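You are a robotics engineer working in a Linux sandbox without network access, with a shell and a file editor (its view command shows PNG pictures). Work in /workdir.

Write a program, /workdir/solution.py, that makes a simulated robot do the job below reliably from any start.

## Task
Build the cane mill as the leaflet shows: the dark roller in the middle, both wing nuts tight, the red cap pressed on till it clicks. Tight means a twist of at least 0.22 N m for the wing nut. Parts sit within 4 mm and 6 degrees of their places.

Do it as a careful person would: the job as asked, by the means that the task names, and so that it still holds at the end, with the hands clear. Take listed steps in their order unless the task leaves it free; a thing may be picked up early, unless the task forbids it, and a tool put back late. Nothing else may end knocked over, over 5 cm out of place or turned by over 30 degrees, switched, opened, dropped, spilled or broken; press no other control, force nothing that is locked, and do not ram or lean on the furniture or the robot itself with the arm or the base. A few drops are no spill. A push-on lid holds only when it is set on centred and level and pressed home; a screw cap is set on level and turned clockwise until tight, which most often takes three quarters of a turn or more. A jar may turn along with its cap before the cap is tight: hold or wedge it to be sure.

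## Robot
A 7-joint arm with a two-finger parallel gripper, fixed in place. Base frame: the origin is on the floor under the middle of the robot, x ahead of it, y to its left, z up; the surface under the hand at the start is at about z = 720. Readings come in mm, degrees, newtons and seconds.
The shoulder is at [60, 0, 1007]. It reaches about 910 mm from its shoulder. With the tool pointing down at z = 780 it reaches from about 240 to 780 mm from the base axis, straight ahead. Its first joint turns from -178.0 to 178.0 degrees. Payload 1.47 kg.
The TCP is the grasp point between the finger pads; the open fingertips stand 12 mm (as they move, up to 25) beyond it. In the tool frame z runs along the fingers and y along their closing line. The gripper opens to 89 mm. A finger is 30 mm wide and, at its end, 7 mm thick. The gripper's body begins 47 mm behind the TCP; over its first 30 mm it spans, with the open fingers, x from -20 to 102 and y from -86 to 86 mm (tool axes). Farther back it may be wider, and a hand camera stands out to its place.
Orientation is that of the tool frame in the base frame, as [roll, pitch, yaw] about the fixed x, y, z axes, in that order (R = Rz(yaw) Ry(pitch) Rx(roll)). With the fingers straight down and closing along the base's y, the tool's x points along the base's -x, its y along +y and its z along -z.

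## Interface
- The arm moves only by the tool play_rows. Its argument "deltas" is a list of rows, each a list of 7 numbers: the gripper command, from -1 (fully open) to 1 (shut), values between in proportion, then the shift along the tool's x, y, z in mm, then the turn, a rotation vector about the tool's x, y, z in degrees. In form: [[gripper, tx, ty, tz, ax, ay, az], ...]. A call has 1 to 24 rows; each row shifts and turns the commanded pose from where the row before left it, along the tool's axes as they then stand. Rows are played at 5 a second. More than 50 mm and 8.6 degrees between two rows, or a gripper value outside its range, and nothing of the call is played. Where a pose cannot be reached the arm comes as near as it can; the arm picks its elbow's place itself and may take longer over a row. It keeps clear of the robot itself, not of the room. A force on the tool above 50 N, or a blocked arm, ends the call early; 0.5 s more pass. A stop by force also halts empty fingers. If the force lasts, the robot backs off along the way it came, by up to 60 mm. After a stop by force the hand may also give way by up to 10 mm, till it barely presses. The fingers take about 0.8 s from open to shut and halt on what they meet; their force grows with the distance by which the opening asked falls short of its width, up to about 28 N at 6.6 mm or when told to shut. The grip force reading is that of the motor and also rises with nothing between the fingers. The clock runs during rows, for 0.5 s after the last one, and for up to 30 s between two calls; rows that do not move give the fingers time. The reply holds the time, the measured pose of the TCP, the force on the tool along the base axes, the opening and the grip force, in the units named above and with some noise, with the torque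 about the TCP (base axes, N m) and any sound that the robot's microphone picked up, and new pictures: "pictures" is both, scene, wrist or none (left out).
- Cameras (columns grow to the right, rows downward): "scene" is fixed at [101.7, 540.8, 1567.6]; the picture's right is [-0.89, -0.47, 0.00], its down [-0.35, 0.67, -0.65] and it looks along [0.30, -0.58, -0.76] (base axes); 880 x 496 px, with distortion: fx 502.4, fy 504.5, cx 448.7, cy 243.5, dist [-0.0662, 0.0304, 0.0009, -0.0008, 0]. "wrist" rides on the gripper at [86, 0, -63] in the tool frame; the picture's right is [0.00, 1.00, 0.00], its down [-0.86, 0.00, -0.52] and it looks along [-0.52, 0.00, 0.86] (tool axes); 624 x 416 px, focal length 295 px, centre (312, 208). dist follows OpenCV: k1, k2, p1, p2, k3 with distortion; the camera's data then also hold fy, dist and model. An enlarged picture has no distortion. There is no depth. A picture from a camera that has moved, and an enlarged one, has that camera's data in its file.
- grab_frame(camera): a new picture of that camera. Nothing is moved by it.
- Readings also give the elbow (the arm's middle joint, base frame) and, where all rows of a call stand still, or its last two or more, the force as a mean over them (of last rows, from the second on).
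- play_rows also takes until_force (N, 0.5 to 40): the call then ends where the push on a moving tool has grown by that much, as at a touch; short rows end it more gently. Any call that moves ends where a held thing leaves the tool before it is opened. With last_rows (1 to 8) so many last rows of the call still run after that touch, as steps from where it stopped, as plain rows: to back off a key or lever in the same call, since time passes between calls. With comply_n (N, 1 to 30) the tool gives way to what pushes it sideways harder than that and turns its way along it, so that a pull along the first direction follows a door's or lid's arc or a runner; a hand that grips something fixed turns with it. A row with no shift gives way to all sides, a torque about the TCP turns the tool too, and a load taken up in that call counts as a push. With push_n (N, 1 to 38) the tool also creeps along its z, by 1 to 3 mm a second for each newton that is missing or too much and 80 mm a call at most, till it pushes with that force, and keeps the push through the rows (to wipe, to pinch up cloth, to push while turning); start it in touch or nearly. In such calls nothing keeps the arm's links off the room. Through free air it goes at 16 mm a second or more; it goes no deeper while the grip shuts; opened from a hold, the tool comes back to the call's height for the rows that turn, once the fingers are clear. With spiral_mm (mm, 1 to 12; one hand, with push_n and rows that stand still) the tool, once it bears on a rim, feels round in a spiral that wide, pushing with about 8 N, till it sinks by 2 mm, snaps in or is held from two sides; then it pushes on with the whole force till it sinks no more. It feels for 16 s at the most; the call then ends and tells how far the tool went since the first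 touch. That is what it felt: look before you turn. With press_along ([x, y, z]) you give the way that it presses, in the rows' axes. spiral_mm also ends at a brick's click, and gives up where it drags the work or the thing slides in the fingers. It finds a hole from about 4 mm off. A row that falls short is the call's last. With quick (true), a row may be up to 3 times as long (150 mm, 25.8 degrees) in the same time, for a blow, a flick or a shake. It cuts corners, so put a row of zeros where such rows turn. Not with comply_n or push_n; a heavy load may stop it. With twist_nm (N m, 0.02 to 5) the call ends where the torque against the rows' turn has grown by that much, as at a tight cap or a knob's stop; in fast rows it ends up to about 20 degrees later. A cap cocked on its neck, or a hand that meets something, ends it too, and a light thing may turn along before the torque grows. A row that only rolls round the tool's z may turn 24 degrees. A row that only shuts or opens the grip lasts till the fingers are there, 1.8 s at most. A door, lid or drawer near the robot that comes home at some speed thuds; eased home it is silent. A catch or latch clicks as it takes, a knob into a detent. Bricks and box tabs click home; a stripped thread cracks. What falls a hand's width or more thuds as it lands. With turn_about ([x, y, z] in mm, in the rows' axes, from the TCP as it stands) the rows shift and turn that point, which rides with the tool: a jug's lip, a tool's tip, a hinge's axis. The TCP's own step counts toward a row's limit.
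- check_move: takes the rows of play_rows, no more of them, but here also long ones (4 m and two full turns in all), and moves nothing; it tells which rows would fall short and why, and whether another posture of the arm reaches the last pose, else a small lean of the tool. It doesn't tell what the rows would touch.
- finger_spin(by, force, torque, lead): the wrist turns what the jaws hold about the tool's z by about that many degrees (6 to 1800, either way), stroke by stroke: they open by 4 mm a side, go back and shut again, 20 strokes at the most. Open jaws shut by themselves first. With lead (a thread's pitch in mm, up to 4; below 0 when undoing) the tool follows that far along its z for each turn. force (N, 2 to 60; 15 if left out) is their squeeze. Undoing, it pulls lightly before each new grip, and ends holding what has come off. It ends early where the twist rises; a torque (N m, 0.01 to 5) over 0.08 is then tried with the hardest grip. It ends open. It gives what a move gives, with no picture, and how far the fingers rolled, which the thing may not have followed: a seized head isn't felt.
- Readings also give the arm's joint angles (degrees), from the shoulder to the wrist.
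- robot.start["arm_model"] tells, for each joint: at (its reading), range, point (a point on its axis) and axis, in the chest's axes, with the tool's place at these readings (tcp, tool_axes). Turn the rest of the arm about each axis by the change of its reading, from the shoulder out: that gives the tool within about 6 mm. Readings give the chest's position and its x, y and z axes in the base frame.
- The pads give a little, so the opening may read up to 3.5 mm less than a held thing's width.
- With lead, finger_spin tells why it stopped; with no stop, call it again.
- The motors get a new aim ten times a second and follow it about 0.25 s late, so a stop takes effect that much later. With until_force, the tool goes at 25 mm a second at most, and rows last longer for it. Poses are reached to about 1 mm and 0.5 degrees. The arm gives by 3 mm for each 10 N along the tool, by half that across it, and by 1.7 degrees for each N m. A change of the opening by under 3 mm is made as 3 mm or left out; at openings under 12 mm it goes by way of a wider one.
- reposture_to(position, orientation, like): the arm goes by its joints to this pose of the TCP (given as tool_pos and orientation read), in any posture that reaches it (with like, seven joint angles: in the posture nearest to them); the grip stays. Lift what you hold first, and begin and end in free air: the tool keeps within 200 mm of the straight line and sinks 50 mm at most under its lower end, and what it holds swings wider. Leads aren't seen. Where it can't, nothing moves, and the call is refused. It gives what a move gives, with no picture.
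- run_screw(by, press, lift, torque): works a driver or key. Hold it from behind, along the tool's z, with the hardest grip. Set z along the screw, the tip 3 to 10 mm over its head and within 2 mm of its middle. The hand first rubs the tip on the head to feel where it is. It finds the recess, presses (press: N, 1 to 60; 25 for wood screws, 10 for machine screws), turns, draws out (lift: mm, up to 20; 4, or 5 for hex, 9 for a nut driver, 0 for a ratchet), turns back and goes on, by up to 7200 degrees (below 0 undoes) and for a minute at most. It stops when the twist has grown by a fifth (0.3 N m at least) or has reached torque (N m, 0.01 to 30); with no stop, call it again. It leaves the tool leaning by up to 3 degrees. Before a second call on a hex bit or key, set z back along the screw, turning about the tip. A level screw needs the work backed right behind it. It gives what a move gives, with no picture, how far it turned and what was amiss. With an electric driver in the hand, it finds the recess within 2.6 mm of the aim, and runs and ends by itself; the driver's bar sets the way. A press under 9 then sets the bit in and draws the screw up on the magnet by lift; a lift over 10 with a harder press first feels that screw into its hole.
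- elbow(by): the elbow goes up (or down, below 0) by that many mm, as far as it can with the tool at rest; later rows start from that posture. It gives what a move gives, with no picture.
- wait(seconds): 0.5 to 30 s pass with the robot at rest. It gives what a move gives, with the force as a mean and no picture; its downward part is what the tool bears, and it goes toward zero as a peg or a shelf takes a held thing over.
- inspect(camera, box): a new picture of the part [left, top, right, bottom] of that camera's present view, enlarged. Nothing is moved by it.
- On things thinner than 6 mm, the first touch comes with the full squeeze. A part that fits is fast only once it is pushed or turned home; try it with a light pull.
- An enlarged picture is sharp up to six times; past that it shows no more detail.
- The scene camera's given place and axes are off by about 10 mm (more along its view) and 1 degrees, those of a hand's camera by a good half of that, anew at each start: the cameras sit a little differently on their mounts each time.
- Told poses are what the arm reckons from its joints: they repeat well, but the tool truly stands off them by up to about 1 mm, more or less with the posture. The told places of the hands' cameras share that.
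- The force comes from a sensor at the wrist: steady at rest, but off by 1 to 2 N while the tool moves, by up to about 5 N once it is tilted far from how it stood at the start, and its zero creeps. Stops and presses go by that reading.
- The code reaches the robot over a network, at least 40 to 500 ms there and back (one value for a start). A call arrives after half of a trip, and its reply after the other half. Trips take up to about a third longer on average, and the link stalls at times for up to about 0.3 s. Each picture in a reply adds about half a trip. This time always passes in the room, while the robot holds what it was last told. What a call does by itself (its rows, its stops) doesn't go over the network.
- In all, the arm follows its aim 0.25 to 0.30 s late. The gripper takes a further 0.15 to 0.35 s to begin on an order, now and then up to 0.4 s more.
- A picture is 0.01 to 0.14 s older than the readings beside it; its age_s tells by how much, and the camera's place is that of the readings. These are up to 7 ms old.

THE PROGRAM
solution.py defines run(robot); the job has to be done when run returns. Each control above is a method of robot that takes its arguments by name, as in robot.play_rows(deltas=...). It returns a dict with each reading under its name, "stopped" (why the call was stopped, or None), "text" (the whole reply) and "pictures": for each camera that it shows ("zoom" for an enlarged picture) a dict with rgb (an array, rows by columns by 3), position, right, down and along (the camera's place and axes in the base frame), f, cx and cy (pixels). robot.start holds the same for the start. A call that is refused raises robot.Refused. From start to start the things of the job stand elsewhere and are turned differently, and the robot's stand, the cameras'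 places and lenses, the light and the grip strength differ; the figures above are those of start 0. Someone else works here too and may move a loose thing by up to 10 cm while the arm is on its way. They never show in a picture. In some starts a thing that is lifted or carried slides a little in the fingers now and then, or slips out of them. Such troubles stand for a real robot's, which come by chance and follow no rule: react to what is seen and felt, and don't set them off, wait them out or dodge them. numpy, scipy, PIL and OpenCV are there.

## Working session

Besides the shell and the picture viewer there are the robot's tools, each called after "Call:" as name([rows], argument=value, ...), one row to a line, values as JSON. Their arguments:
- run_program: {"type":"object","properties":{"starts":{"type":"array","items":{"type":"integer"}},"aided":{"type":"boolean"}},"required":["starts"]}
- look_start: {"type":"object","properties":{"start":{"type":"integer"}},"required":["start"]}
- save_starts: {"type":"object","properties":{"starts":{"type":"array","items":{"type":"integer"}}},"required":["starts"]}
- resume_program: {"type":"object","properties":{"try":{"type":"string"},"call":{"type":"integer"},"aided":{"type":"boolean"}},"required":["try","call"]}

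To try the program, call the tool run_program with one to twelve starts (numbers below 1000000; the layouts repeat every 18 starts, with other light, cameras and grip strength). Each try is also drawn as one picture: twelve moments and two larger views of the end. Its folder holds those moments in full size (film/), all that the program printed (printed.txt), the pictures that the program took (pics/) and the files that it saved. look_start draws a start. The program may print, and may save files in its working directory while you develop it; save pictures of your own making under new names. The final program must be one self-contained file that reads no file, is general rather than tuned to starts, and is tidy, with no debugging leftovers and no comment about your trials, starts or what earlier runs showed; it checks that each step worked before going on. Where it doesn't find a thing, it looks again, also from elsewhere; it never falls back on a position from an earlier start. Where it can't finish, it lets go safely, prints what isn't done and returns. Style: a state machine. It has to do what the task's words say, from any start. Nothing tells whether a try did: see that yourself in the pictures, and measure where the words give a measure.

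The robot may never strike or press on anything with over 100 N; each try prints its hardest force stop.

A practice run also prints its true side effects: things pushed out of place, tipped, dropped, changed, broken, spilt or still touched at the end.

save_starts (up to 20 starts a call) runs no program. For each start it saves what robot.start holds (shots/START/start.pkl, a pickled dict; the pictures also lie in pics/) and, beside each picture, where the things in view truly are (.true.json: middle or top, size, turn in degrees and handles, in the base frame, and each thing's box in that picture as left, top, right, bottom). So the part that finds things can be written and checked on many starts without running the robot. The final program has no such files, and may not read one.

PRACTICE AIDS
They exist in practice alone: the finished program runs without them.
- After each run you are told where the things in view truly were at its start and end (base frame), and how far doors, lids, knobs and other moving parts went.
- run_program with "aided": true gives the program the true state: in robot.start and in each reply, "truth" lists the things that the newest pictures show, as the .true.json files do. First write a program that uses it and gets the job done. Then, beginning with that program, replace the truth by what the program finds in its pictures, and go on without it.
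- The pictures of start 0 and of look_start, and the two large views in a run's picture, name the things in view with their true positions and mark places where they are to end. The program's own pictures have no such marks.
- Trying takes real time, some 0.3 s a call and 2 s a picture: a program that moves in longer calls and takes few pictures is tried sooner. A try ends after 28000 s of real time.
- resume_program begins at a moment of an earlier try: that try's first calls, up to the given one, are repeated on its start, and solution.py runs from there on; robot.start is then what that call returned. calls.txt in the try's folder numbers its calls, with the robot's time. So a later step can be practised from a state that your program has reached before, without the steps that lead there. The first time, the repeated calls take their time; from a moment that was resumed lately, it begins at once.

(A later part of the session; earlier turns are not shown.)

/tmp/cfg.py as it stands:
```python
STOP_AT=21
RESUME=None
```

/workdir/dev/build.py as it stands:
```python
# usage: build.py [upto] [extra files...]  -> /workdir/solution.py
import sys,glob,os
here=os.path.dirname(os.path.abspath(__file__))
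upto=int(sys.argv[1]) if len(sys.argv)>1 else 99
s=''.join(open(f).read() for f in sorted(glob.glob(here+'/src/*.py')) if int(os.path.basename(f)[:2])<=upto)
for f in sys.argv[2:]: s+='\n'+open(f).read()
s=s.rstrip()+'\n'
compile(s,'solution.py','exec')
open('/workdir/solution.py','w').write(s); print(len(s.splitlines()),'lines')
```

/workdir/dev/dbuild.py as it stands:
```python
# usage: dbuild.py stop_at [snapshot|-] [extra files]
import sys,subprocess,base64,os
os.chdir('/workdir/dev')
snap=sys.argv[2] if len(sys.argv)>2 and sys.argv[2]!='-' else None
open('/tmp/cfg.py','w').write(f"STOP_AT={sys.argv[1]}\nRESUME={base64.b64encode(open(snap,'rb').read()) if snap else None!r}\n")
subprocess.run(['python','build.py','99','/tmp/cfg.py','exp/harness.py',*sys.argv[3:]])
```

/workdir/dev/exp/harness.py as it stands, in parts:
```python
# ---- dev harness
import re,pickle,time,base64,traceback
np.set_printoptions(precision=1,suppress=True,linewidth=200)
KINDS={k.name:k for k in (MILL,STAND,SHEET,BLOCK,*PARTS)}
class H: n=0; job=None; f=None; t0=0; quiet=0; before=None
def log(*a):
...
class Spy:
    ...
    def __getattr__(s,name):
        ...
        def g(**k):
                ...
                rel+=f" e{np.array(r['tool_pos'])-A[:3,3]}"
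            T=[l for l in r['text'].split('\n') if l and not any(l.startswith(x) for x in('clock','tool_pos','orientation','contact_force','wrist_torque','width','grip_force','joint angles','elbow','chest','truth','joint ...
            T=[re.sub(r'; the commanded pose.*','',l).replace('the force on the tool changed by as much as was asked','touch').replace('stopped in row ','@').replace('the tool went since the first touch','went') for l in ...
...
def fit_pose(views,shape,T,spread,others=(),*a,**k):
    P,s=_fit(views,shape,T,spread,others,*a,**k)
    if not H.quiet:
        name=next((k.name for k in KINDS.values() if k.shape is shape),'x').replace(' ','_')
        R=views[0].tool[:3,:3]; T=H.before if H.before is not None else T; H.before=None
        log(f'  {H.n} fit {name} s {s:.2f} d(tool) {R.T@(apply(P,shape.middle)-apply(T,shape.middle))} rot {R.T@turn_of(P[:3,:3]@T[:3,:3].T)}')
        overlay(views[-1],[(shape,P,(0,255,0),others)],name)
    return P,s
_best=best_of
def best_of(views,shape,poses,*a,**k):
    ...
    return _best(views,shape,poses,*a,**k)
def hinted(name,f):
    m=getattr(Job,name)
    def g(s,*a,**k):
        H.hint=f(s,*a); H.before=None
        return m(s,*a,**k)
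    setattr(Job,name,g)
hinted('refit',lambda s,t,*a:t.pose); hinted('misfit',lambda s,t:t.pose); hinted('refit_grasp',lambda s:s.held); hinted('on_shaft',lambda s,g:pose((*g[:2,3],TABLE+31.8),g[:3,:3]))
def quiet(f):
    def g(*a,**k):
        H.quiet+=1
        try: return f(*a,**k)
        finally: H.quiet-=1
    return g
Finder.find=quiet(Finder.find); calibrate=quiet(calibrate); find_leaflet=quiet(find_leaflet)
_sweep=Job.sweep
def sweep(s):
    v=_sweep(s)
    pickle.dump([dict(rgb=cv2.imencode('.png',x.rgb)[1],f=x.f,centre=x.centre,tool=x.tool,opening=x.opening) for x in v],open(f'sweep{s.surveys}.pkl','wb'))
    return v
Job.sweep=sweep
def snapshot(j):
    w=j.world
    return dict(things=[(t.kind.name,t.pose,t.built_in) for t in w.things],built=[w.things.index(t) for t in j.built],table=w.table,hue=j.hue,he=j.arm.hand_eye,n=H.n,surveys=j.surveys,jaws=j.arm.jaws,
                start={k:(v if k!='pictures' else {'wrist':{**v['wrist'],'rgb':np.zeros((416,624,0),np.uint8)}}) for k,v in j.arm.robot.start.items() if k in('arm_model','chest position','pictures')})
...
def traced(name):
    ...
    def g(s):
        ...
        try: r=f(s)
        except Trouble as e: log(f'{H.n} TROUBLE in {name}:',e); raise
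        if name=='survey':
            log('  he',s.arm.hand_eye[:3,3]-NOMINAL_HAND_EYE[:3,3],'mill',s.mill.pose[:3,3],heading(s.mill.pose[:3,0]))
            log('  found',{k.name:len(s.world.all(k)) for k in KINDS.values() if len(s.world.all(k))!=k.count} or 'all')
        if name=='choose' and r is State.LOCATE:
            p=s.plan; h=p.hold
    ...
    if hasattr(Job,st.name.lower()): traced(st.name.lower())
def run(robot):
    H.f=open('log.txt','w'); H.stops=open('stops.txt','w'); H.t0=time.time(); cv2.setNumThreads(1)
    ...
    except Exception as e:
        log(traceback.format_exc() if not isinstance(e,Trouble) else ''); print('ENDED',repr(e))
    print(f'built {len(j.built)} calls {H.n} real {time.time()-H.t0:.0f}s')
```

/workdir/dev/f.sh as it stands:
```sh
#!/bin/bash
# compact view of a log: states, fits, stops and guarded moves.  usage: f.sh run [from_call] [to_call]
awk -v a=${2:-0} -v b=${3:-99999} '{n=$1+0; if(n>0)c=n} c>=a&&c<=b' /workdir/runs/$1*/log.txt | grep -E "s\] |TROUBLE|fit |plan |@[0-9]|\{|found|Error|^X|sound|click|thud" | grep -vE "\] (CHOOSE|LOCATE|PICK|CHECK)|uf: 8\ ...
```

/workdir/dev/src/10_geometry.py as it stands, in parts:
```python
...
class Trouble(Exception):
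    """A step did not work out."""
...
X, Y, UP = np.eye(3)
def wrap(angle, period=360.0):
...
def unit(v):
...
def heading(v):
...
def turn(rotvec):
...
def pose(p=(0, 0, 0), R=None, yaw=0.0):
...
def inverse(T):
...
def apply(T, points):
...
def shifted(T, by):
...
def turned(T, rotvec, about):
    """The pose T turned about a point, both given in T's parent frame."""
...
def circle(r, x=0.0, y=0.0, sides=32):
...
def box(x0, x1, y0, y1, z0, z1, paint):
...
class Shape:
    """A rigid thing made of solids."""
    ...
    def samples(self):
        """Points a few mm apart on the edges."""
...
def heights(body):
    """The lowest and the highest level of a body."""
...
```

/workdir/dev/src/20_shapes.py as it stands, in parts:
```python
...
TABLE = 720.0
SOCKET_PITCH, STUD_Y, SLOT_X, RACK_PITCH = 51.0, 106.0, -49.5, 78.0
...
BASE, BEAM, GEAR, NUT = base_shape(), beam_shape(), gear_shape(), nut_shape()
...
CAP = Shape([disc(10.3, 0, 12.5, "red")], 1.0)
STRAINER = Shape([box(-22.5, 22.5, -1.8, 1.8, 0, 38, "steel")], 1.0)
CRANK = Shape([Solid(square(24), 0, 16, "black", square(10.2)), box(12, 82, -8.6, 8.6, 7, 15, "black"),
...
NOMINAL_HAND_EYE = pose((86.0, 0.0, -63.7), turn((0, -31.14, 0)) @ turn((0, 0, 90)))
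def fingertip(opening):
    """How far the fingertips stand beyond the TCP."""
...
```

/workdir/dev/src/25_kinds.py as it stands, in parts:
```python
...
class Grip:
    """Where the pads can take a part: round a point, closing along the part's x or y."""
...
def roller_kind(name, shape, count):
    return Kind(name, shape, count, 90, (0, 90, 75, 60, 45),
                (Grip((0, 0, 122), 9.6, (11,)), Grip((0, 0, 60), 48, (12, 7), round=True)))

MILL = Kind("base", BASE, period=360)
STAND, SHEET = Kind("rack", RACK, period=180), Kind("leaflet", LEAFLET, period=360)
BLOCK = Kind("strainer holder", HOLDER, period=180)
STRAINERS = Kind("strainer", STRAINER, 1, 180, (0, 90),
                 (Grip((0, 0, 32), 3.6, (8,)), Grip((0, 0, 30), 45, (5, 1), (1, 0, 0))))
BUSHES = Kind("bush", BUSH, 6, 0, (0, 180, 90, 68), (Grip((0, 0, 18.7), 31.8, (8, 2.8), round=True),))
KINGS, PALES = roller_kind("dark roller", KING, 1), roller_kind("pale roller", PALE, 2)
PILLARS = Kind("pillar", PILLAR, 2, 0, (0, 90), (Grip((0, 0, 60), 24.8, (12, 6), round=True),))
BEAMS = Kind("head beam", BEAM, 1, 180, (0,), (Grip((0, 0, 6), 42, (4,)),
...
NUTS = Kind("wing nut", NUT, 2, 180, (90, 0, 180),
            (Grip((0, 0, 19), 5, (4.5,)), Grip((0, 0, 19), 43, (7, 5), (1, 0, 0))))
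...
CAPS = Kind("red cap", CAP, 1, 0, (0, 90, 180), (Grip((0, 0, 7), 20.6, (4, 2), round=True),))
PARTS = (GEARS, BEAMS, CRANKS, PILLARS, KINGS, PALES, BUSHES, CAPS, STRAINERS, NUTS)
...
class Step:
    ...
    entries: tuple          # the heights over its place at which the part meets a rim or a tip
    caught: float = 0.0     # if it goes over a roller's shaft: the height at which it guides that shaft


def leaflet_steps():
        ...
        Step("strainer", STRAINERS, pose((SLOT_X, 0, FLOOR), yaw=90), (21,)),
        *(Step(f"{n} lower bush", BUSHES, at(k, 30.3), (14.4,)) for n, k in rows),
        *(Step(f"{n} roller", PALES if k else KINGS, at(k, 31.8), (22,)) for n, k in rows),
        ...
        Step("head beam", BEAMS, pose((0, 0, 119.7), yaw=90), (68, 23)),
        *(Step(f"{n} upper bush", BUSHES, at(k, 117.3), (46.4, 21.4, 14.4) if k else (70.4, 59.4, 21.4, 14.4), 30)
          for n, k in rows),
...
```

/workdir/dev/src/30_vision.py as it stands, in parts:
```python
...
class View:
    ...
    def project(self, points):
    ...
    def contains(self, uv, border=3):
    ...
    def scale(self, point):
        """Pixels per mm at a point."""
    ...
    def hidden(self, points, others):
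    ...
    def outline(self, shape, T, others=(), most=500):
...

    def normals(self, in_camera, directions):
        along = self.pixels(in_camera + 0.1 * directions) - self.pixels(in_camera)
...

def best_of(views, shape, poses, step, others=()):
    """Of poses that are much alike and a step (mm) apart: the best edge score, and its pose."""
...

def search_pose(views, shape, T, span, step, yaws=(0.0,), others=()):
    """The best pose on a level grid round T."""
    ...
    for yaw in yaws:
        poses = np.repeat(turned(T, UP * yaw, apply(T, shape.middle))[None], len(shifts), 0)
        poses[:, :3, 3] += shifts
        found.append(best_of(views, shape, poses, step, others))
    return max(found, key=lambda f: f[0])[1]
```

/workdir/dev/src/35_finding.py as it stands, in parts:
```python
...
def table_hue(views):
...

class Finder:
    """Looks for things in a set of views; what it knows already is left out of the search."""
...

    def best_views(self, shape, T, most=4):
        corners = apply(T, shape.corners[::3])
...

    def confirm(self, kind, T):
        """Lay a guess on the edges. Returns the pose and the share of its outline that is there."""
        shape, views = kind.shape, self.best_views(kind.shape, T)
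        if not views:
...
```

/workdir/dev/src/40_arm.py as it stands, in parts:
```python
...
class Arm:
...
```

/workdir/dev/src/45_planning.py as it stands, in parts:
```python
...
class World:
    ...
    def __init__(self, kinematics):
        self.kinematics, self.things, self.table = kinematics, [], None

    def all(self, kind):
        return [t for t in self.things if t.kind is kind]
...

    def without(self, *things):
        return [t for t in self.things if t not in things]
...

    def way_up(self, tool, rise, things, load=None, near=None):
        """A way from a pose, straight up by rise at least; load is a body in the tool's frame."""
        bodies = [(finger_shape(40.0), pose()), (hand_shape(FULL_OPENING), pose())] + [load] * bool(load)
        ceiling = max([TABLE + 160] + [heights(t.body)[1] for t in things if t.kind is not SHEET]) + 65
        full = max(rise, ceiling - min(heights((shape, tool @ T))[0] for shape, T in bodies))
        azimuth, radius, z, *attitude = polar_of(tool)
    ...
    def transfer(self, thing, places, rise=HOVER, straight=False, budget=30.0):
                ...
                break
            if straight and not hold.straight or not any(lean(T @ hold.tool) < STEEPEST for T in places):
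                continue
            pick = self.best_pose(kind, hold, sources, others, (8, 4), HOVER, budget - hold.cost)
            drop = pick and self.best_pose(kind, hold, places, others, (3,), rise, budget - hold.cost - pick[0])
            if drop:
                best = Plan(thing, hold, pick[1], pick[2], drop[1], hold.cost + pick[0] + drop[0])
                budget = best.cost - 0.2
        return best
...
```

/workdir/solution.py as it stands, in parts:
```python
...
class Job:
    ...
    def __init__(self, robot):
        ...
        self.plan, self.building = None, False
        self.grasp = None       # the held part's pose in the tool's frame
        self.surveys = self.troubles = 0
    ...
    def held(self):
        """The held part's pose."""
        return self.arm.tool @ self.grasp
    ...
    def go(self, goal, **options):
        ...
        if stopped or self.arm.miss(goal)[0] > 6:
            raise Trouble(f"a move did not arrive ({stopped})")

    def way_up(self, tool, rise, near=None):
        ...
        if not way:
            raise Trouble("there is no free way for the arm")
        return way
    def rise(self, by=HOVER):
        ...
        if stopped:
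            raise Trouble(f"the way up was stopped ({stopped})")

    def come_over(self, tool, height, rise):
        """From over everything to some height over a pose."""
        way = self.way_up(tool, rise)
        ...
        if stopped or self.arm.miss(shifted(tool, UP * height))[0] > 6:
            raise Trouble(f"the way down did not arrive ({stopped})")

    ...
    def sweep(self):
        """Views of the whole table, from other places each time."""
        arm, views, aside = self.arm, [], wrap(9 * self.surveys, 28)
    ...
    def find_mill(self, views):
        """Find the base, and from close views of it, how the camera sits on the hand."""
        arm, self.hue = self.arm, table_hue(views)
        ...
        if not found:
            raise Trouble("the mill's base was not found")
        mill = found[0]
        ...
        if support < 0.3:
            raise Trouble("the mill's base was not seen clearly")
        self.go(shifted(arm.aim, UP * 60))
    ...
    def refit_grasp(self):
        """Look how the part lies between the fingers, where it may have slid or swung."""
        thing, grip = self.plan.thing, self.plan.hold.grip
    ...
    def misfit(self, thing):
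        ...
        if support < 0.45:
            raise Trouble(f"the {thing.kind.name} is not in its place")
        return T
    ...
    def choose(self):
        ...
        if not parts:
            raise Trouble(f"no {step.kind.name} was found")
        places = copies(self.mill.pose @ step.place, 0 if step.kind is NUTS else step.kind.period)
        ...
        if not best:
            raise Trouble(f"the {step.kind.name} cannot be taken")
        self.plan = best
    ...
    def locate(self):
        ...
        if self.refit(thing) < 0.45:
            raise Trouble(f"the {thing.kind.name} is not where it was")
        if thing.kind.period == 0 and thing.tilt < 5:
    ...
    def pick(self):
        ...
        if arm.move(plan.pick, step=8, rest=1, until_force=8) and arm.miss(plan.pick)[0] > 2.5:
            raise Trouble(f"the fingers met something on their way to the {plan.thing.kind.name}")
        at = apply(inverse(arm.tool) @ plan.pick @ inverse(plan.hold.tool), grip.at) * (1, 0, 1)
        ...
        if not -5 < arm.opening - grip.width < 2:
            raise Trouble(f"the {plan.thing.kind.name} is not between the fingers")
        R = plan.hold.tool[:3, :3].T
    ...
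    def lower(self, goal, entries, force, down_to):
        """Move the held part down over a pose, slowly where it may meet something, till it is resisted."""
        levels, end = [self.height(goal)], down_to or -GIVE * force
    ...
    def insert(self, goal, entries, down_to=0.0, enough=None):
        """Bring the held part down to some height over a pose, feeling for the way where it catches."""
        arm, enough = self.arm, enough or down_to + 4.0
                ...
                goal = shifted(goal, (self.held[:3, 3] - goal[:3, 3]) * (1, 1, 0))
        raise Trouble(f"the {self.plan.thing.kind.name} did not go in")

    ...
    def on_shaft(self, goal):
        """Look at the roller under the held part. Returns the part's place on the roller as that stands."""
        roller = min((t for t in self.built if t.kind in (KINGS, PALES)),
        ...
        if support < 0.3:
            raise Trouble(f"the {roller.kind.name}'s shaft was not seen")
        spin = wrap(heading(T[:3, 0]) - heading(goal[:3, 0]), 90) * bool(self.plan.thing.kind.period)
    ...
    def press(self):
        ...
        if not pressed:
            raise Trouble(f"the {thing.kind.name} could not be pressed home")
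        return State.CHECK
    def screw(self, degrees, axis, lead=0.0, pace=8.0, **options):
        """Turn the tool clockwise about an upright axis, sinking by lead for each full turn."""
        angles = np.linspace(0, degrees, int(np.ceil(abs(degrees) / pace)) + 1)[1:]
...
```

View /tmp/a.png

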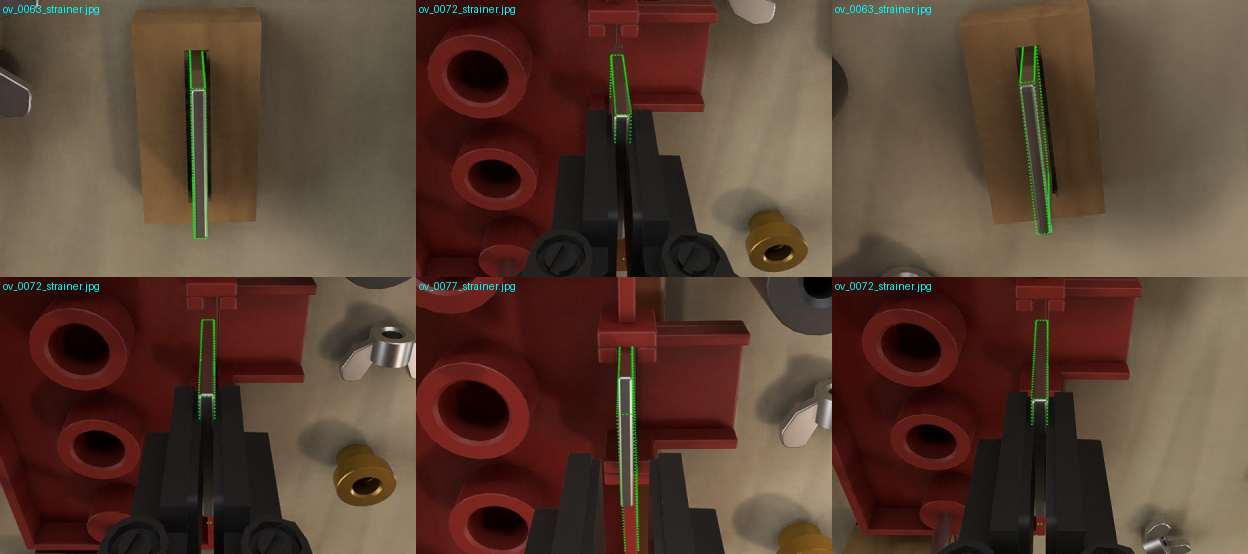

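```bash
cd /workdir/dev; python - <<'EOF'
p='src/30_vision.py'; s=open(p).read()
a=s.index('def best_of('); b=s.index('def search_pose(')
s=s[:a]+'''def best_of(views, shape, T, poses, step, others=(), doubts=0.0):
    """Of poses near T that are a step (mm) apart: the best edge score less its doubt, and that pose."""
    total, count = np.zeros(len(poses)), 0
    for view in views:
        points, directions = view.outline(shape, T, others, most=160)
        if len(points) > 10:
            blur = step * view.scale(apply(T, shape.middle))
            total += len(points) * view.edge_scores(points, directions, np.asarray(poses), blur)
            count += len(points)
    scores = total / max(count, 1) - doubts
    return (scores.max(), poses[scores.argmax()]) if count else (0.0, T)


'''+s[b:]
s=s.replace('''        poses = np.repeat(turned(T, UP * yaw, apply(T, shape.middle))[None], len(shifts), 0)
        poses[:, :3, 3] += shifts
        found.append(best_of(views, shape, poses, step, others))''','''        start = turned(T, UP * yaw, apply(T, shape.middle))
        poses = np.repeat(start[None], len(shifts), 0)
        poses[:, :3, 3] += shifts
        found.append(best_of(views, shape, start, poses, step, others))''')
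s=s.replace('''    def normals(self, in_camera''','''    def shows(self, shape, T, others=()):
        """The share of a shape's near side that is in the picture and not hidden."""
        points = apply(T, shape.samples[::max(1, len(shape.samples) // 40)])
        return float(np.mean(self.contains(self.project(points)) & ~self.hidden(points, others)))

    def normals(self, in_camera''').replace("The share of a shape's near side that is in the picture and not hidden.","The share of a shape that is in the picture and not hidden by something else.")
open(p,'w').write(s)

p='src/20_shapes.py'; s=open(p).read()
s=s.replace('box(-22.5, 22.5, -1.8, 1.8, 0, 38, "steel")','box(-22.5, 22.5, -1.95, 1.95, 0, 38, "steel")')
open(p,'w').write(s)

p='src/25_kinds.py'; s=open(p).read()
for o,n in (('Grip((0, 0, 32), 3.6, (8,))','Grip((0, 0, 30), 3.9, (14, 8))'),
            ('31.8, (8, 2.8), round','31.8, (12.5, 8, 3), round'),
            ('Grip((0, 0, 122), 9.6, (11,))','Grip((0, 0, 122), 9.6, (13,))'),
            ('24.8, (12, 6), round','24.8, (16, 11, 6), round'),
            ('''    caught: float = 0.0     # if it goes over a roller's shaft: the height at which it guides that shaft
''','''    caught: float = 0.0     # if it goes over a roller's shaft: the height at which it guides that shaft
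    release: float = 0.0    # the height at which the fingers have to let go of it
'''),
            ('at(k, 30.3), (14.4,))','at(k, 30.3), (14.4,), release=10)'),
            ('21.4, 14.4), 30)','21.4, 14.4), 30, 10)')):
    assert o in s,o
    s=s.replace(o,n)
open(p,'w').write(s)

p='src/35_finding.py'; s=open(p).read()
a=s.index('    def best_views('); b=s.index('    def confirm(')
s=s[:a]+s[b:]
s=s.replace('self.best_views(kind.shape, T)','best_views(self.views, kind.shape, T)')
s=s.replace('class Finder:','''def best_views(views, shape, T, others=(), most=4, least=0.0):
    """The views that show most of a shape, the sharper ones first."""
    shown = np.array([v.shows(shape, T, others) for v in views])
    usable = np.flatnonzero(shown > max(0.6 * shown.max(), least))
    ranks = [-shown[i] - 0.05 * views[i].scale(T[:3, 3]) for i in usable]
    return [views[i] for i in usable[np.argsort(ranks)][:most]]


class Finder:''')
open(p,'w').write(s)

p='src/45_planning.py'; s=open(p).read()
s=s.replace('''    def way_up(self, tool''','''    def ceiling(self):
        """The level over which the arm may go by its joints, sinking as it may."""
        return max([TABLE + 160] + [heights(t.body)[1] for t in self.things if t.kind is not SHEET]) + 65

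    def vantage(self, point, out, left):
        """A tool pose over everything from which the camera sees a point, looking so far out and left."""
        azimuth = heading(point - SHOULDER)
        for more_out in (0, 12, -12, 24, -24, 36):
            tool = polar_pose(azimuth, 0, 0, 31 + out + more_out, left, 0)
            camera = tool @ NOMINAL_HAND_EYE
            tool = shifted(tool, point - camera[:3, 3])
            tool = shifted(tool, camera[:3, 2] * (self.ceiling() + 20 - tool[2, 3]) / camera[2, 2])
            if polar_of(tool)[1] > 230 and self.posture([tool]) is not None:
                return tool
        return polar_pose(azimuth, 480, self.ceiling() + 120, 33 + out, left, 0)

    def way_up(self, tool''')
s=s.replace('''        ceiling = max([TABLE + 160] + [heights(t.body)[1] for t in things if t.kind is not SHEET]) + 65
        full = max(rise, ceiling - min(''','''        full = max(rise, self.ceiling() - min(''')
s=s.replace('''        self.kinematics, self.things, self.table = kinematics, [], None
''','''        self.kinematics, self.things, self.table = kinematics, [], None
        self.failed_holds = []
''')
s=s.replace('''    def without(self''','''    def movable(self):
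        return [t for t in self.things if not t.built_in and t.kind not in (MILL, SHEET)]

    def missing(self):
        return [k for k in (STAND, BLOCK, *PARTS) if len(self.all(k)) < k.count]

    def without(self''')
s=s.replace('''            if straight and not hold.straight or not any(lean(T @ hold.tool) < STEEPEST for T in places):
                continue
            pick = self.best_pose(kind, hold, sources, others, (8, 4), HOVER, budget - hold.cost)
            drop = pick and self.best_pose(kind, hold, places, others, (3,), rise, budget - hold.cost - pick[0])
            if drop:
                best = Plan(thing, hold, pick[1], pick[2], drop[1], hold.cost + pick[0] + drop[0])''','''            if straight and not hold.straight or not any(lean(T @ hold.tool) < STEEPEST for T in places):
                continue
            cost = hold.cost + 2 * self.failed_holds.count(hold)
            pick = self.best_pose(kind, hold, sources, others, (8, 4), HOVER, budget - cost)
            drop = pick and self.best_pose(kind, hold, places, others, (3,), rise, budget - cost - pick[0])
            if drop:
                best = Plan(thing, hold, pick[1], pick[2], drop[1], cost + pick[0] + drop[0])''')
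open(p,'w').write(s)
EOF
cat > src/50_job.py <<'EOF'
# --------------------------------------------------------------------------------------
# The job
# --------------------------------------------------------------------------------------

NUT_TORQUE = 0.33
GIVE = 0.6              # mm by which the arm yields to a newton along the tool
PATIENCE = 12           # troubles in one step before the job is given up
TILES = ((0, 0, 324, 216), (300, 0, 624, 216), (0, 150, 324, 366), (300, 150, 624, 366))
NEAR_TILES = ((0, 50, 324, 266), (300, 50, 624, 266))


class State(enum.Enum):
    SURVEY = enum.auto()        # look over the whole table
    SEARCH = enum.auto()        # look round the place where a thing was lost
    CHOOSE = enum.auto()        # plan the next move of a part
    LOCATE = enum.auto()
    PICK = enum.auto()
    SET_DOWN = enum.auto()      # on the table, to be taken again in a better way
    SEAT = enum.auto()          # in the mill
    TIGHTEN = enum.auto()
    PRESS = enum.auto()
    CHECK = enum.auto()
    RECOVER = enum.auto()
    DONE = enum.auto()


class Job:
    """Builds the mill. Each state is a method that returns the next state or raises Trouble."""

    def __init__(self, robot):
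        self.arm = Arm(robot)
        self.world = World(self.arm.kinematics)
        self.steps, self.built = leaflet_steps(), []
        self.hue = self.mill = None
        self.plan, self.building = None, False
        self.grasp = None       # the held part's pose in the tool's frame
        self.lost_at = None     # where to search
        self.troubles = []      # the states that failed in the present step
        self.sweeps = 0

    def run(self, state=State.SURVEY):
        while state is not State.DONE:
            try:
                state = getattr(self, state.name.lower())()
            except Trouble as trouble:
                print(f"{self.step.name}: {trouble}")
                self.troubles.append(state)
                state = State.RECOVER if len(self.troubles) < PATIENCE + 4 else State.DONE
        left = [step.name for step in self.steps[len(self.built):]]
        print("Not done: " + ", ".join(left) if left else "The mill is built.")

    @property
    def step(self):
        return self.steps[len(self.built)]

    @property
    def held(self):
        """The held part's pose."""
        return self.arm.tool @ self.grasp

    def bodies(self, *left_out):
        return [t.body for t in self.world.without(*left_out)]

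    # ---- moving about

    def go(self, goal, **options):
        stopped = self.arm.move(goal, **options)
        if stopped or self.arm.miss(goal)[0] > 6:
            raise Trouble(f"a move did not arrive ({stopped})")

    def go_high(self, goal, joints=None):
        stopped = self.arm.reposture(goal, joints)
        if stopped:
            raise Trouble(f"a move over the table was stopped ({stopped})")

    def way_up(self, tool, rise, near=None):
        thing = self.plan.thing if self.grasp is not None else None
        load = thing and (thing.kind.shape, self.grasp)
        way = self.world.way_up(tool, rise, self.world.without(thing), load, near)
        if not way:
            raise Trouble("there is no free way for the arm")
        return way

    def rise(self, by):
        """Straight up by so much at least, gently at first, and on to a pose over everything."""
        aim = self.arm.aim
        way, clear = self.way_up(aim, by, self.arm.joints), shifted(aim, UP * min(by, 30))
        stopped = self.arm.follow(between(aim, clear, 10) + between(clear, way.corner)
                                  + between(way.corner, way.top))
        if stopped:
            raise Trouble(f"the way up was stopped ({stopped})")

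    def come_over(self, tool, height, rise):
        """From over everything to some height over a pose."""
        way, goal = self.way_up(tool, rise), shifted(tool, UP * height)
        self.go_high(way.top, way.joints)
        stopped = self.arm.follow(between(way.top, way.corner) + between(way.corner, goal), rest=2)
        if stopped or self.arm.miss(goal)[0] > 6:
            raise Trouble(f"the way down did not arrive ({stopped})")

    # ---- looking

    def sweep(self):
        """Views of the whole table, from other places each time."""
        views, aside = [], wrap(9 * self.sweeps, 28)
        stations = [((azimuth + aside, 500, 1150, 33), (None, *TILES)) for azimuth in (-56, -28, 0, 28, 56)]
        stations += [((azimuth + aside, 380, 1100, 8), NEAR_TILES) for azimuth in (48, 16, -16, -48)]
        self.sweeps += 1
        self.arm.set_jaws(FULL_OPENING)
        for station, windows in stations:
            self.go_high(polar_pose(*station, 0, 0))
            views += [self.arm.look(window) for window in windows]
        return views

    def find_mill(self, views):
        """Find the base, and from close views of it, how the camera sits on the hand."""
        arm, self.hue = self.arm, table_hue(views)
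        finder = Finder(views, self.hue)
        found = finder.find(MILL, 1, least=0.2)
        if not found:
            raise Trouble("the mill's base was not found")
        mill = found[0]
        close = best_views(views, BASE, mill.pose, most=3)
        azimuth, radius = polar_of(mill.pose)[:2]
        for z, *attitude in ((260, 0, 0, -125), (200, 0, 0, -40), (260, 15, 12, 40), (200, 0, 0, 110)):
            self.go_high(polar_pose(azimuth, radius - 20, TABLE + 260, *attitude))
            self.go(shifted(arm.aim, UP * (z - 260)), rest=1)
            close += [arm.look_at(apply(mill.pose, BASE.corners)),
                      arm.look_at(apply(mill.pose, [(SLOT_X, 0, 40), (0, 70, 44), (0, -70, 44)]))]
        self.go(shifted(arm.aim, UP * 60))
        hand_eye, mill.pose, support = calibrate(close, mill.pose)
        if support < 0.3:
            raise Trouble("the mill's base was not seen clearly")
        for view in views:
            view.hand_eye = arm.hand_eye = hand_eye
        self.mill, self.world.table = mill, finder.table
        self.world.things = [mill, find_leaflet([v for v in views if v.f < 1.2 * views[0].f], mill)]

    def forget_moved(self, views, things):
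        """Forget those of the things that the views should show and do not. Returns them."""
        moved = []
        for thing in things:
            others = self.bodies(thing)
            showing = best_views(views, *thing.body, others, most=2, least=0.7)
            if showing and fit_pose(showing, *thing.body, (1, 1, 0, 0, 0, 1), others, reach=2)[1] < 0.4:
                moved.append(thing)
        self.world.things = self.world.without(*moved)
        return moved

    def find_missing(self, views):
        world = self.world
        self.forget_moved(views, world.movable())
        if world.missing():
            finder = Finder(views, self.hue, world.things, world.table)
            world.things = finder.known
            for usual in (True, False):
                for kind in world.missing():
                    rests = kind.rests[:1] if usual and kind not in (KINGS, PALES) else kind.rests
                    if usual or len(rests) > 1:
                        finder.find(kind, kind.count - len(world.all(kind)), rests)

    def refit(self, thing, views):
        """Correct a loose thing's pose from close views. Returns whether the last one shows it there."""
        shape, others = thing.kind.shape, self.bodies(thing)
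        turns = (0,) if thing.kind.period == 0 and thing.tilt < 5 else (0, -4, 4, -8, 8)
        T = search_pose(views[-1:], shape, thing.pose, 6, 1.0, turns, others)
        T, _ = fit_pose(views, shape, T, (2, 2, 0.2, 0.2, 0.2, 4), others)
        T, support = fit_pose(views[-1:], shape, T, (0.5, 0.5, 0, 0, 0, 0.3), others)
        if support > 0.45:
            thing.pose = T
        return support > 0.45

    def refit_grasp(self):
        """Look how the part lies between the fingers, where it may have slid or swung."""
        thing, grip = self.plan.thing, self.plan.hold.grip
        shape, others = thing.kind.shape, self.bodies(thing)
        views = [self.arm.look_at(apply(self.held, shape.corners), 12)]
        tool = views[0].tool
        T, across = tool @ self.grasp, tool[:3, 1]
        down, at = unit(np.cross(np.cross(across, -UP), across)), apply(T, grip.at)
        slips = np.array(list(itertools.product(range(-1, 14), np.arange(-4, 5) * min(5, 120 / shape.radius))))
        T = best_of(views, shape, T, [shifted(turned(T, across * a, at), down * d) for d, a in slips], 1.0,
                    others, 0.02 * np.sqrt(np.abs(slips)).sum(1))[1]
        T, support = fit_pose(views, shape, T, (0.3, 1, 0.3, 0.3, 0.5, 3 if grip.round else 0.5), others,
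                              axes=np.c_[np.cross(across, down), across, down], about=at)
        if support < 0.4:
            raise Trouble(f"the {thing.kind.name} was not seen in the hand")
        self.grasp = inverse(tool) @ T
        self.grasp[1, 3] -= apply(self.grasp, grip.at)[1]       # the pads centre it

    def on_shaft(self, goal):
        """Look at the roller under the held part. Returns the part's place on the roller as that stands."""
        roller = min((t for t in self.built if t.kind in (KINGS, PALES)),
                     key=lambda t: np.linalg.norm(t.pose[:2, 3] - goal[:2, 3]))
        shape, upright = roller.kind.shape, pose((*goal[:2, 3], roller.pose[2, 3]), goal[:3, :3])
        top = Shape(shape.solids[2:], 0.7)
        others = [*self.bodies(roller, self.plan.thing), (self.plan.thing.kind.shape, self.held)]
        views = [self.arm.look_at(apply(upright, shape.solids[3].corners), 12)]
        T = search_pose(views, top, upright, 3.5, 0.5, np.arange(-45, 45, 3), others)
        T, support = fit_pose(views, top, T, (1.5, 1.5, 0.3, 0, 0, 5), others, reach=0.7)
        if support < 0.3:
            raise Trouble(f"the {roller.kind.name}'s shaft was not seen")
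        spin = wrap(heading(T[:3, 0]) - heading(goal[:3, 0]), 90) * bool(self.plan.thing.kind.period)
        return pose((*T[:2, 3], goal[2, 3]), turn(UP * spin) @ goal[:3, :3])

    # ---- handling the held part

    def height(self, goal):
        return self.held[2, 3] - goal[2, 3]

    def carry_to(self, T, **options):
        self.go(T @ inverse(self.grasp), **options)

    def still_holding(self):
        return self.grasp is not None and self.arm.opening > max(0.6 * self.plan.hold.grip.width, 2.0)

    def lower(self, goal, entries, force, down_to=0.0):
        """Move the held part down over a pose, slowly where it may meet something, till it is resisted."""
        levels, end = [self.height(goal)], down_to or -GIVE * force
        while levels[-1] > end:
            near = levels[-1] < 6 or any(-2.5 < levels[-1] - entry < 6 for entry in entries)
            levels.append(max(levels[-1] - (2 if near else 5), end))
        path = [shifted(goal, UP * z) @ inverse(self.grasp) for z in levels[1:]]
        self.arm.follow(path, rest=2, until_force=force)
        if not self.still_holding():
            raise Trouble(f"the {self.plan.thing.kind.name} left the hand")

    def insert(self, goal, entries, down_to, enough):
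        """Bring the held part down to some height over a pose, feeling for the way where it catches."""
        for _ in range(len(entries) + 2):
            self.lower(goal, entries, 5, down_to)
            stuck = self.height(goal)
            if stuck > down_to + 2.5:
                self.lower(goal, entries, 9, down_to)
            if self.height(goal) < enough:
                return
            if self.height(goal) > stuck - 2.5:
                self.arm.follow([], rest=5, push_n=9, spiral_mm=2.5)
                if self.height(goal) < stuck - 2:
                    goal = shifted(goal, (self.held[:3, 3] - goal[:3, 3]) * (1, 1, 0))
        raise Trouble(f"the {self.plan.thing.kind.name} did not go in")

    def let_go(self):
        self.plan.thing.pose, self.grasp = self.held, None
        self.arm.set_jaws(self.plan.hold.grip.width + 7)

    def screw(self, degrees, axis, lead=0.0, pace=8.0, **options):
        """Turn the tool clockwise about an upright axis, sinking by lead for each full turn."""
        angles = np.linspace(0, degrees, int(np.ceil(abs(degrees) / pace)) + 1)[1:]
        return self.arm.follow([shifted(turned(self.arm.aim, -UP * a, axis), -UP * lead * a / 360)
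                                for a in angles], **options)

    # ---- states

    def survey(self):
        for _ in range(2):
            views = self.sweep()
            if self.mill is None:
                self.find_mill(views)
            self.find_missing(views)
            if not self.world.missing():
                break
        return State.CHOOSE

    def search(self):
        point, count = np.r_[self.lost_at[:2], TABLE], len(self.world.things)
        ring, views = point + np.c_[circle(110, sides=8), np.zeros(8)], []
        self.arm.set_jaws(FULL_OPENING)
        for out, left in ((8, -24), (-22, 0), (8, 24)):
            self.go_high(self.world.vantage(point, out, left))
            views += [self.arm.look(), self.arm.look_at(ring, 0)]
        self.find_missing(views)
        return State.CHOOSE if len(self.world.things) > count or not self.world.missing() else State.SURVEY

    def choose(self):
        if len(self.built) == len(self.steps):
            return State.DONE
        step, world, best = self.step, self.world, None
        self.plan, parts = None, world.loose(step.kind)
        if not parts:
            raise Trouble(f"no {step.kind.name} was found")
        places = copies(shifted(self.mill.pose @ step.place, UP * step.release),
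                        0 if step.kind is NUTS else step.kind.period)
        for part in parts:
            best = world.transfer(part, places, step.entries[0] + 15, True, best.cost if best else 12) or best
        self.building = best is not None
        for way, part in itertools.product((world.stand_up, world.lay_over), parts):
            best = best or way(part)
        if not best:
            raise Trouble(f"the {step.kind.name} cannot be taken")
        self.plan = best
        return State.LOCATE

    def locate(self):
        arm, world, plan, thing = self.arm, self.world, self.plan, self.plan.thing
        before, corners = thing.pose, apply(thing.pose, thing.kind.shape.corners)
        if arm.jaws < FULL_OPENING:
            arm.set_jaws(FULL_OPENING)
        self.go_high(world.vantage(thing.middle, -12, 14 * (-1) ** len(self.troubles)))
        near = [t for t in world.movable() if np.linalg.norm(t.middle - thing.middle) < 230]
        moved = self.forget_moved([arm.look()], near)
        if moved:
            self.lost_at = moved[0].middle
            raise Trouble(f"a {moved[0].kind.name} is not where it was")
        views = [arm.look_at(corners, 20)]
        self.come_over(plan.pick, HOVER, HOVER)
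        if not self.refit(thing, [*views, arm.look_at(corners)]):
            raise Trouble(f"the {thing.kind.name} is not where it was")
        if thing.kind.period == 0 and thing.tilt < 5:
            plan.pick = shifted(plan.pick, thing.pose[:3, 3] - before[:3, 3])
        else:
            plan.pick = thing.pose @ inverse(before) @ plan.pick
        return State.PICK

    def pick(self):
        arm, plan, grip = self.arm, self.plan, self.plan.hold.grip
        self.world.failed_holds.append(plan.hold)
        arm.set_jaws(plan.opening)
        self.go(shifted(plan.pick, UP * 45))
        if arm.move(plan.pick, step=8, rest=1, until_force=8) and arm.miss(plan.pick)[0] > 2.5:
            raise Trouble(f"the fingers met something on their way to the {plan.thing.kind.name}")
        at = apply(inverse(arm.tool) @ plan.pick @ inverse(plan.hold.tool), grip.at) * (1, 0, 1)
        arm.set_jaws(0)
        if not -min(5, grip.width / 2) < arm.opening - grip.width < 2:
            arm.set_jaws(plan.opening)
            raise Trouble(f"the {plan.thing.kind.name} is not between the fingers")
        R = plan.hold.tool[:3, :3].T
        self.grasp = pose(at - R @ grip.at, R)
        self.world.failed_holds.pop()
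        self.rise(HOVER)
        return State.SEAT if self.building else State.SET_DOWN

    def set_down(self):
        plan = self.plan
        goal = plan.drop @ inverse(plan.hold.tool)
        entry = 22 * (goal[2, 3] > TABLE + 4 and goal[2, 2] > 0.9)      # into the rack or the holder
        self.come_over(plan.drop, entry + 20, HOVER)
        self.refit_grasp()
        self.carry_to(shifted(goal, UP * (entry + 8)))
        self.insert(goal, (entry,), 0, 10)
        self.let_go()
        self.rise(HOVER)
        return State.CHOOSE

    def seat(self):
        plan, step = self.plan, self.step
        goal = shifted(plan.drop @ inverse(plan.hold.tool), -UP * step.release)
        hover = step.entries[0] - step.release + 20
        self.come_over(plan.drop, hover, hover)
        self.refit_grasp()
        first = self.on_shaft(goal) if step.caught else goal
        self.carry_to(shifted(first, UP * (step.entries[0] + 7)))
        if step.kind is NUTS:
            return State.TIGHTEN
        if step.caught:
            self.insert(first, step.entries, step.caught, step.caught + 3)
            self.carry_to(shifted(goal, UP * step.caught), step=1, rest=1)
        push_fit = step.kind in (BUSHES, CAPS)
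        self.insert(goal, step.entries, step.release,
                    step.entries[-1] - 0.9 if push_fit else min(step.entries[-1] / 2, 10))
        self.let_go()
        plan.thing.pose = goal
        return State.PRESS if push_fit else State.CHECK

    def press(self):
        """Press a bush or the cap home with the fingertips."""
        arm, thing = self.arm, self.plan.thing
        opening = 18.0 if thing.kind is BUSHES else 0.0
        home = pose((*thing.pose[:2, 3], heights(thing.body)[1] + fingertip(opening)), arm.aim[:3, :3])
        self.go(shifted(home, UP * (self.step.entries[-1] + 4)), step=15)
        arm.set_jaws(opening)
        arm.move(shifted(home, -UP * 2), step=2, rest=2, until_force=3)
        for force in (15, 26, 38):
            if arm.tool[2, 3] - home[2, 3] > 1.2 or thing.kind is CAPS:
                arm.follow([], rest=12, push_n=force, comply_n=2)
        pressed = arm.tool[2, 3] - home[2, 3] < 2.8
        arm.move(shifted(arm.aim, UP * 30), step=5, rest=2)
        if not pressed:
            raise Trouble(f"the {thing.kind.name} could not be pressed home")
        return State.CHECK

    def tighten(self):
        arm, plan, step = self.arm, self.plan, self.step
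        goal = plan.drop @ inverse(plan.hold.tool)
        axis = goal[:3, 3]
        self.screw(-150 - arm.joints[6], axis)
        goal = pose(axis, yaw=heading(self.held[:3, 0]))
        self.carry_to(shifted(goal, UP * (step.entries[0] + 7)))
        self.lower(goal, step.entries, 4)
        arm.move(shifted(arm.aim, -UP * 2.5), rest=3)
        for _ in range(4):
            self.screw(75, axis, 1.25, twist_nm=0.1, rest=3)
        for stroke in range(30):
            arm.set_jaws(54)
            self.screw(-180, axis)
            arm.set_jaws(0)
            if stroke % 3 == 0:
                self.refit_grasp()
            if self.screw(180, axis, 1.25, twist_nm=0.1, rest=3):
                break
        for _ in range(12):
            self.screw(4, axis, 0, pace=2, rest=3)
            if abs(arm.reply["wrist_torque"][2]) > NUT_TORQUE:
                break
        self.let_go()
        plan.thing.pose = pose(axis, yaw=heading(plan.thing.pose[:3, 0]))
        return State.CHECK

    def check(self):
        """See that the part sits in its place."""
        thing, step = self.plan.thing, self.step
        shape, place, others = thing.kind.shape, thing.pose, self.bodies(thing)
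        self.rise(step.entries[0] + 15)
        self.go(self.arm.aim @ pose(Y * 60 * (step.kind is STRAINERS)), rest=1)
        views, levels = [self.arm.look_at(apply(place, shape.corners), 20)], np.arange(-12, 25)
        T = best_of(views, shape, place, [shifted(place, UP * z) for z in levels], 1.0, others,
                    0.02 * np.sqrt(np.abs(levels)))[1]
        T, support = fit_pose(views, shape, T, (0.5, 0.5, 0.5, 0.5, 0.5, 3), others, about=T[:3, 3])
        if support < 0.4 or np.linalg.norm(T[:3, 3] - place[:3, 3]) > 4.5:
            raise Trouble(f"the {thing.kind.name} is not in its place")
        thing.built_in = True
        self.built.append(thing)
        self.troubles, self.world.failed_holds = [], []
        return State.CHOOSE

    def recover(self):
        """Get the hand out of the way. Try again with a part that it still holds; else look for that part."""
        arm, plan, failed = self.arm, self.plan, self.troubles[-1]
        if self.still_holding():
            if State.SET_DOWN not in self.troubles[-2:-1]:
                self.rise(self.step.entries[0] + 20)
                if self.building and self.troubles[-2:] != [failed] * 2:
                    return State.SEAT
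                plan.drop, self.building = plan.pick, False
                return State.SET_DOWN
            arm.move(shifted(arm.aim, UP * (TABLE - arm.aim[2, 3])), step=5, until_force=4)
            self.let_go()
        if plan and self.lost_at is None:
            self.lost_at = plan.thing.middle if self.grasp is None else self.held[:3, 3]
            self.world.things = self.world.without(plan.thing)
        self.grasp = self.plan = None
        if arm.tool[2, 3] < self.world.ceiling():
            try:
                self.rise(HOVER)
            except Trouble:
                arm.move(shifted(arm.aim, UP * max(0, self.world.ceiling() + 30 - arm.aim[2, 3])), step=20)
        if len(self.troubles) >= PATIENCE:
            return State.DONE
        return State.SURVEY if self.lost_at is None else State.SEARCH


def run(robot):
    Job(robot).run()
EOF
python - <<'EOF'
p='/workdir/dev/src/50_job.py'; s=open(p).read()
s=s.replace('''        point, count = np.r_[self.lost_at[:2], TABLE], len(self.world.things)
''','''        point, count, self.lost_at = np.r_[self.lost_at[:2], TABLE], len(self.world.things), None
''')
open(p,'w').write(s)
p='/workdir/dev/exp/harness.py'; s=open(p).read()
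s=s.replace('surveys','sweeps')
a=s.index('_best=best_of'); b=s.index('def quiet(f):')
s=s[:a]+'''def hinted(name,f):
    m=getattr(Job,name)
    def g(s,*a,**k):
        H.before=f(s,*a)
        return m(s,*a,**k)
    setattr(Job,name,g)
hinted('refit',lambda s,t,*a:t.pose); hinted('check',lambda s:s.plan.thing.pose); hinted('refit_grasp',lambda s:s.held); hinted('on_shaft',lambda s,g:pose((*g[:2,3],TABLE+31.8),g[:3,:3]))
_fm=Job.forget_moved
def forget_moved(s,views,things):
    H.quiet+=1; H.sups=[]
    r=_fm(s,views,things); H.quiet-=1
    if H.sups: log(f'  {H.n} review',' '.join(f'{n[:4]}{v:.2f}' for n,v in sorted(H.sups,key=lambda x:x[1])[:3]),'moved',[(t.kind.name,t.middle) for t in r])
    H.sups=None
    return r
Job.forget_moved=forget_moved
_fmi=Job.find_missing
def find_missing(s,views):
    old=list(s.world.things); _fmi(s,views); new=[t for t in s.world.things if t not in old]
    log('  found',[f'{t.kind.name} {t.middle}@{t.tilt:.0f}' for t in new] if len(new)<6 else len(new),'missing',[k.name for k in s.world.missing()])
    if len(views)<10: pickle.dump(dict(snap=snapshot(s),new=[s.world.things.index(t) for t in new],views=pack(views)),open(f'search{H.n}.pkl','wb'))
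Job.find_missing=find_missing
def pack(v): return [dict(rgb=cv2.imencode('.png',x.rgb)[1],f=x.f,centre=x.centre,tool=x.tool,opening=x.opening) for x in v]
'''+s[b:]
s=s.replace("pickle.dump([dict(rgb=cv2.imencode('.png',x.rgb)[1],f=x.f,centre=x.centre,tool=x.tool,opening=x.opening) for x in v],","pickle.dump(pack(v),")
s=s.replace("quiet=0; before=None","quiet=0; before=None; sups=None")
s=s.replace('''    if not H.quiet:
        name=next((k.name for k in KINDS.values() if k.shape is shape),'x').replace(' ','_')
''','''    name=next((k.name for k in KINDS.values() if k.shape is shape),'x').replace(' ','_')
    if H.sups is not None: H.sups.append((name,s))
    if not H.quiet:
''')
s=s.replace('''            log('  found',{k.name:len(s.world.all(k)) for k in KINDS.values() if len(s.world.all(k))!=k.count} or 'all')\n''','')
s=s.replace("def run(robot):","_print=print\ndef print(*a): pass\ndef run(robot):").replace("print('ENDED'","_print('ENDED'").replace("    print(f'built","    _print(f'built")
s=s.replace("f'built {len(j.built)} calls {H.n} real {time.time()-H.t0:.0f}s'","f'built {len(j.built)} calls {H.n} real {time.time()-H.t0:.0f}s cpu {time.process_time():.0f}s'")
s=s.replace("log(f'{H.n} TROUBLE in {name}:',e); raise","""
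            log(f'{H.n} TROUBLE in {name}:',e)
            if len(s.troubles)>=MAX_TROUBLE: raise SystemError(str(e))
            raise""").replace("except Trouble as e: \n","except Trouble as e:\n")
s=s.replace("# ---- dev harness","# ---- dev harness\nMAX_TROUBLE=3")
open(p,'w').write(s)
EOF
sed -i 's/|found|/|found|moved \\[\\(|/' f.sh; python dbuild.py 21; python - <<'EOF'
import sys; sys.path.insert(0,'/workdir/dev'); import tk,pickle,numpy as np
G=tk.load(); d=pickle.load(open('/workdir/runs/022_start6/'+sorted([f for f in __import__('os').listdir('/workdir/runs/022_start6') if f.startswith('snap')])[0],'rb'))
K={k.name:k for k in (G['MILL'],G['STAND'],G['SHEET'],G['BLOCK'],*G['PARTS'])}
w=G['World'](G['Kinematics'](d['start'])); w.things=[G['Thing'](K[n],T,b) for n,T,b in d['things']]
np.set_printoptions(precision=0,suppress=True)
for p in ((230,0),(300,200),(450,0),(650,100),(800,-370),(587,-634)):
    print(p,[G['polar_of'](w.vantage(np.array((*p,720.)),*a)) for a in ((-12,14),(8,-24),(-22,0))])
print([ (t.kind.name,t.middle) for t in w.things if t.kind.name=='leaflet'])
EOF
```

```text
1927 lines
(230, 0) [array([-12., 310., 965.,  -8.,  13., -12.]), array([ 27., 232., 965.,   2., -28.,  27.]), array([ -0., 287., 965.,  -3.,  -0.,   0.])]
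(300, 200) [array([ 29., 331., 965.,  16.,  17., -10.]), array([ 60., 313., 965.,  17., -32.,  20.]), array([ 40., 368., 965.,   9.,   0.,   0.])]
(450, 0) [array([ -8., 408., 965.,  17.,  17.,  -8.]), array([ 19., 336., 965.,  29., -36.,  19.]), array([ -0., 446., 965.,   9.,   0.,   0.])]
(650, 100) [array([  4., 615., 965.,  18.,  16.,  -6.]), array([ 22., 537., 965.,  33., -32.,  12.]), array([ 10., 654., 965.,   9.,   0.,   0.])]
(800, -370) [array([-31., 791., 965.,  30.,  16.,  -4.]), array([-18., 763., 965.,  35., -29.,   8.]), array([-27., 779., 965.,  33.,   0.,   0.])]
(587, -634) [array([-55., 788., 965.,  30.,  16.,  -4.]), array([-42., 760., 965.,  35., -29.,   8.]), array([-50., 776., 965.,  33.,  -0.,   0.])]
[('leaflet', array([721., -54., 858.]))]
```

```bash
cd /workdir/dev; python - <<'EOF'
p='src/45_planning.py'; s=open(p).read()
a=s.index('        azimuth = heading(point - SHOULDER)\n        for more_out'); b=s.index('    def way_up(')
s=s[:a]+'''        azimuth, radius = polar_of(pose(point))[:2]
        z = self.ceiling() + 20
        out = np.clip(out, *np.degrees(np.arctan2((radius - 620, radius - 360), z + 95 - point[2])))
        tool = polar_pose(azimuth, 0, 0, 31 + out, left, 0)
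        camera = tool @ NOMINAL_HAND_EYE
        tool = shifted(tool, point - camera[:3, 3])
        return shifted(tool, camera[:3, 2] * (z - tool[2, 3]) / camera[2, 2])

'''+s[b:]
open(p,'w').write(s)
EOF
python dbuild.py 21; python - <<'EOF'
import sys; sys.path.insert(0,'/workdir/dev'); import tk,pickle,numpy as np
G=tk.load(); d=pickle.load(open('/workdir/runs/022_start6/'+sorted([f for f in __import__('os').listdir('/workdir/runs/022_start6') if f.startswith('snap')])[0],'rb'))
K={k.name:k for k in (G['MILL'],G['STAND'],G['SHEET'],G['BLOCK'],*G['PARTS'])}
w=G['World'](G['Kinematics'](d['start'])); w.things=[G['Thing'](K[n],T,b) for n,T,b in d['things']]
np.set_printoptions(precision=0,suppress=True,linewidth=200)
for p in ((200,0),(300,200),(650,100),(800,-370),(587,-634),(750,500)):
    V=[w.vantage(np.array((*p,720.)),*a) for a in ((-12,14),(8,-24),(-22,0))]
    print(p,[G['polar_of'](v)[1:5] for v in V],w.kinematics.solve(V)[2])
EOF
```

```text
1925 lines
(200, 0) [array([263., 965.,  -5.,  13.]), array([288., 965., -11., -21.]), array([251., 965.,  -2.,  -0.])] [ True  True  True]
(300, 200) [array([331., 965.,  16.,  17.]), array([330., 965.,  14., -30.]), array([368., 965.,   9.,   0.])] [ True  True  True]
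(650, 100) [array([579., 965.,  26.,  17.]), array([537., 965.,  33., -32.]), array([574., 965.,  27.,  -0.])] [ True  True  True]
(800, -370) [array([634., 965.,  60.,  21.]), array([639., 965.,  56., -36.]), array([631., 965.,  62.,   0.])] [ True  True  True]
(587, -634) [array([633., 965.,  60.,  21.]), array([639., 965.,  56., -36.]), array([631., 965.,  62.,   0.])] [ True  True  True]
(750, 500) [array([639., 965.,  63.,  22.]), array([644., 965.,  59., -37.]), array([637., 965.,  65.,   0.])] [ True  True  True]
```

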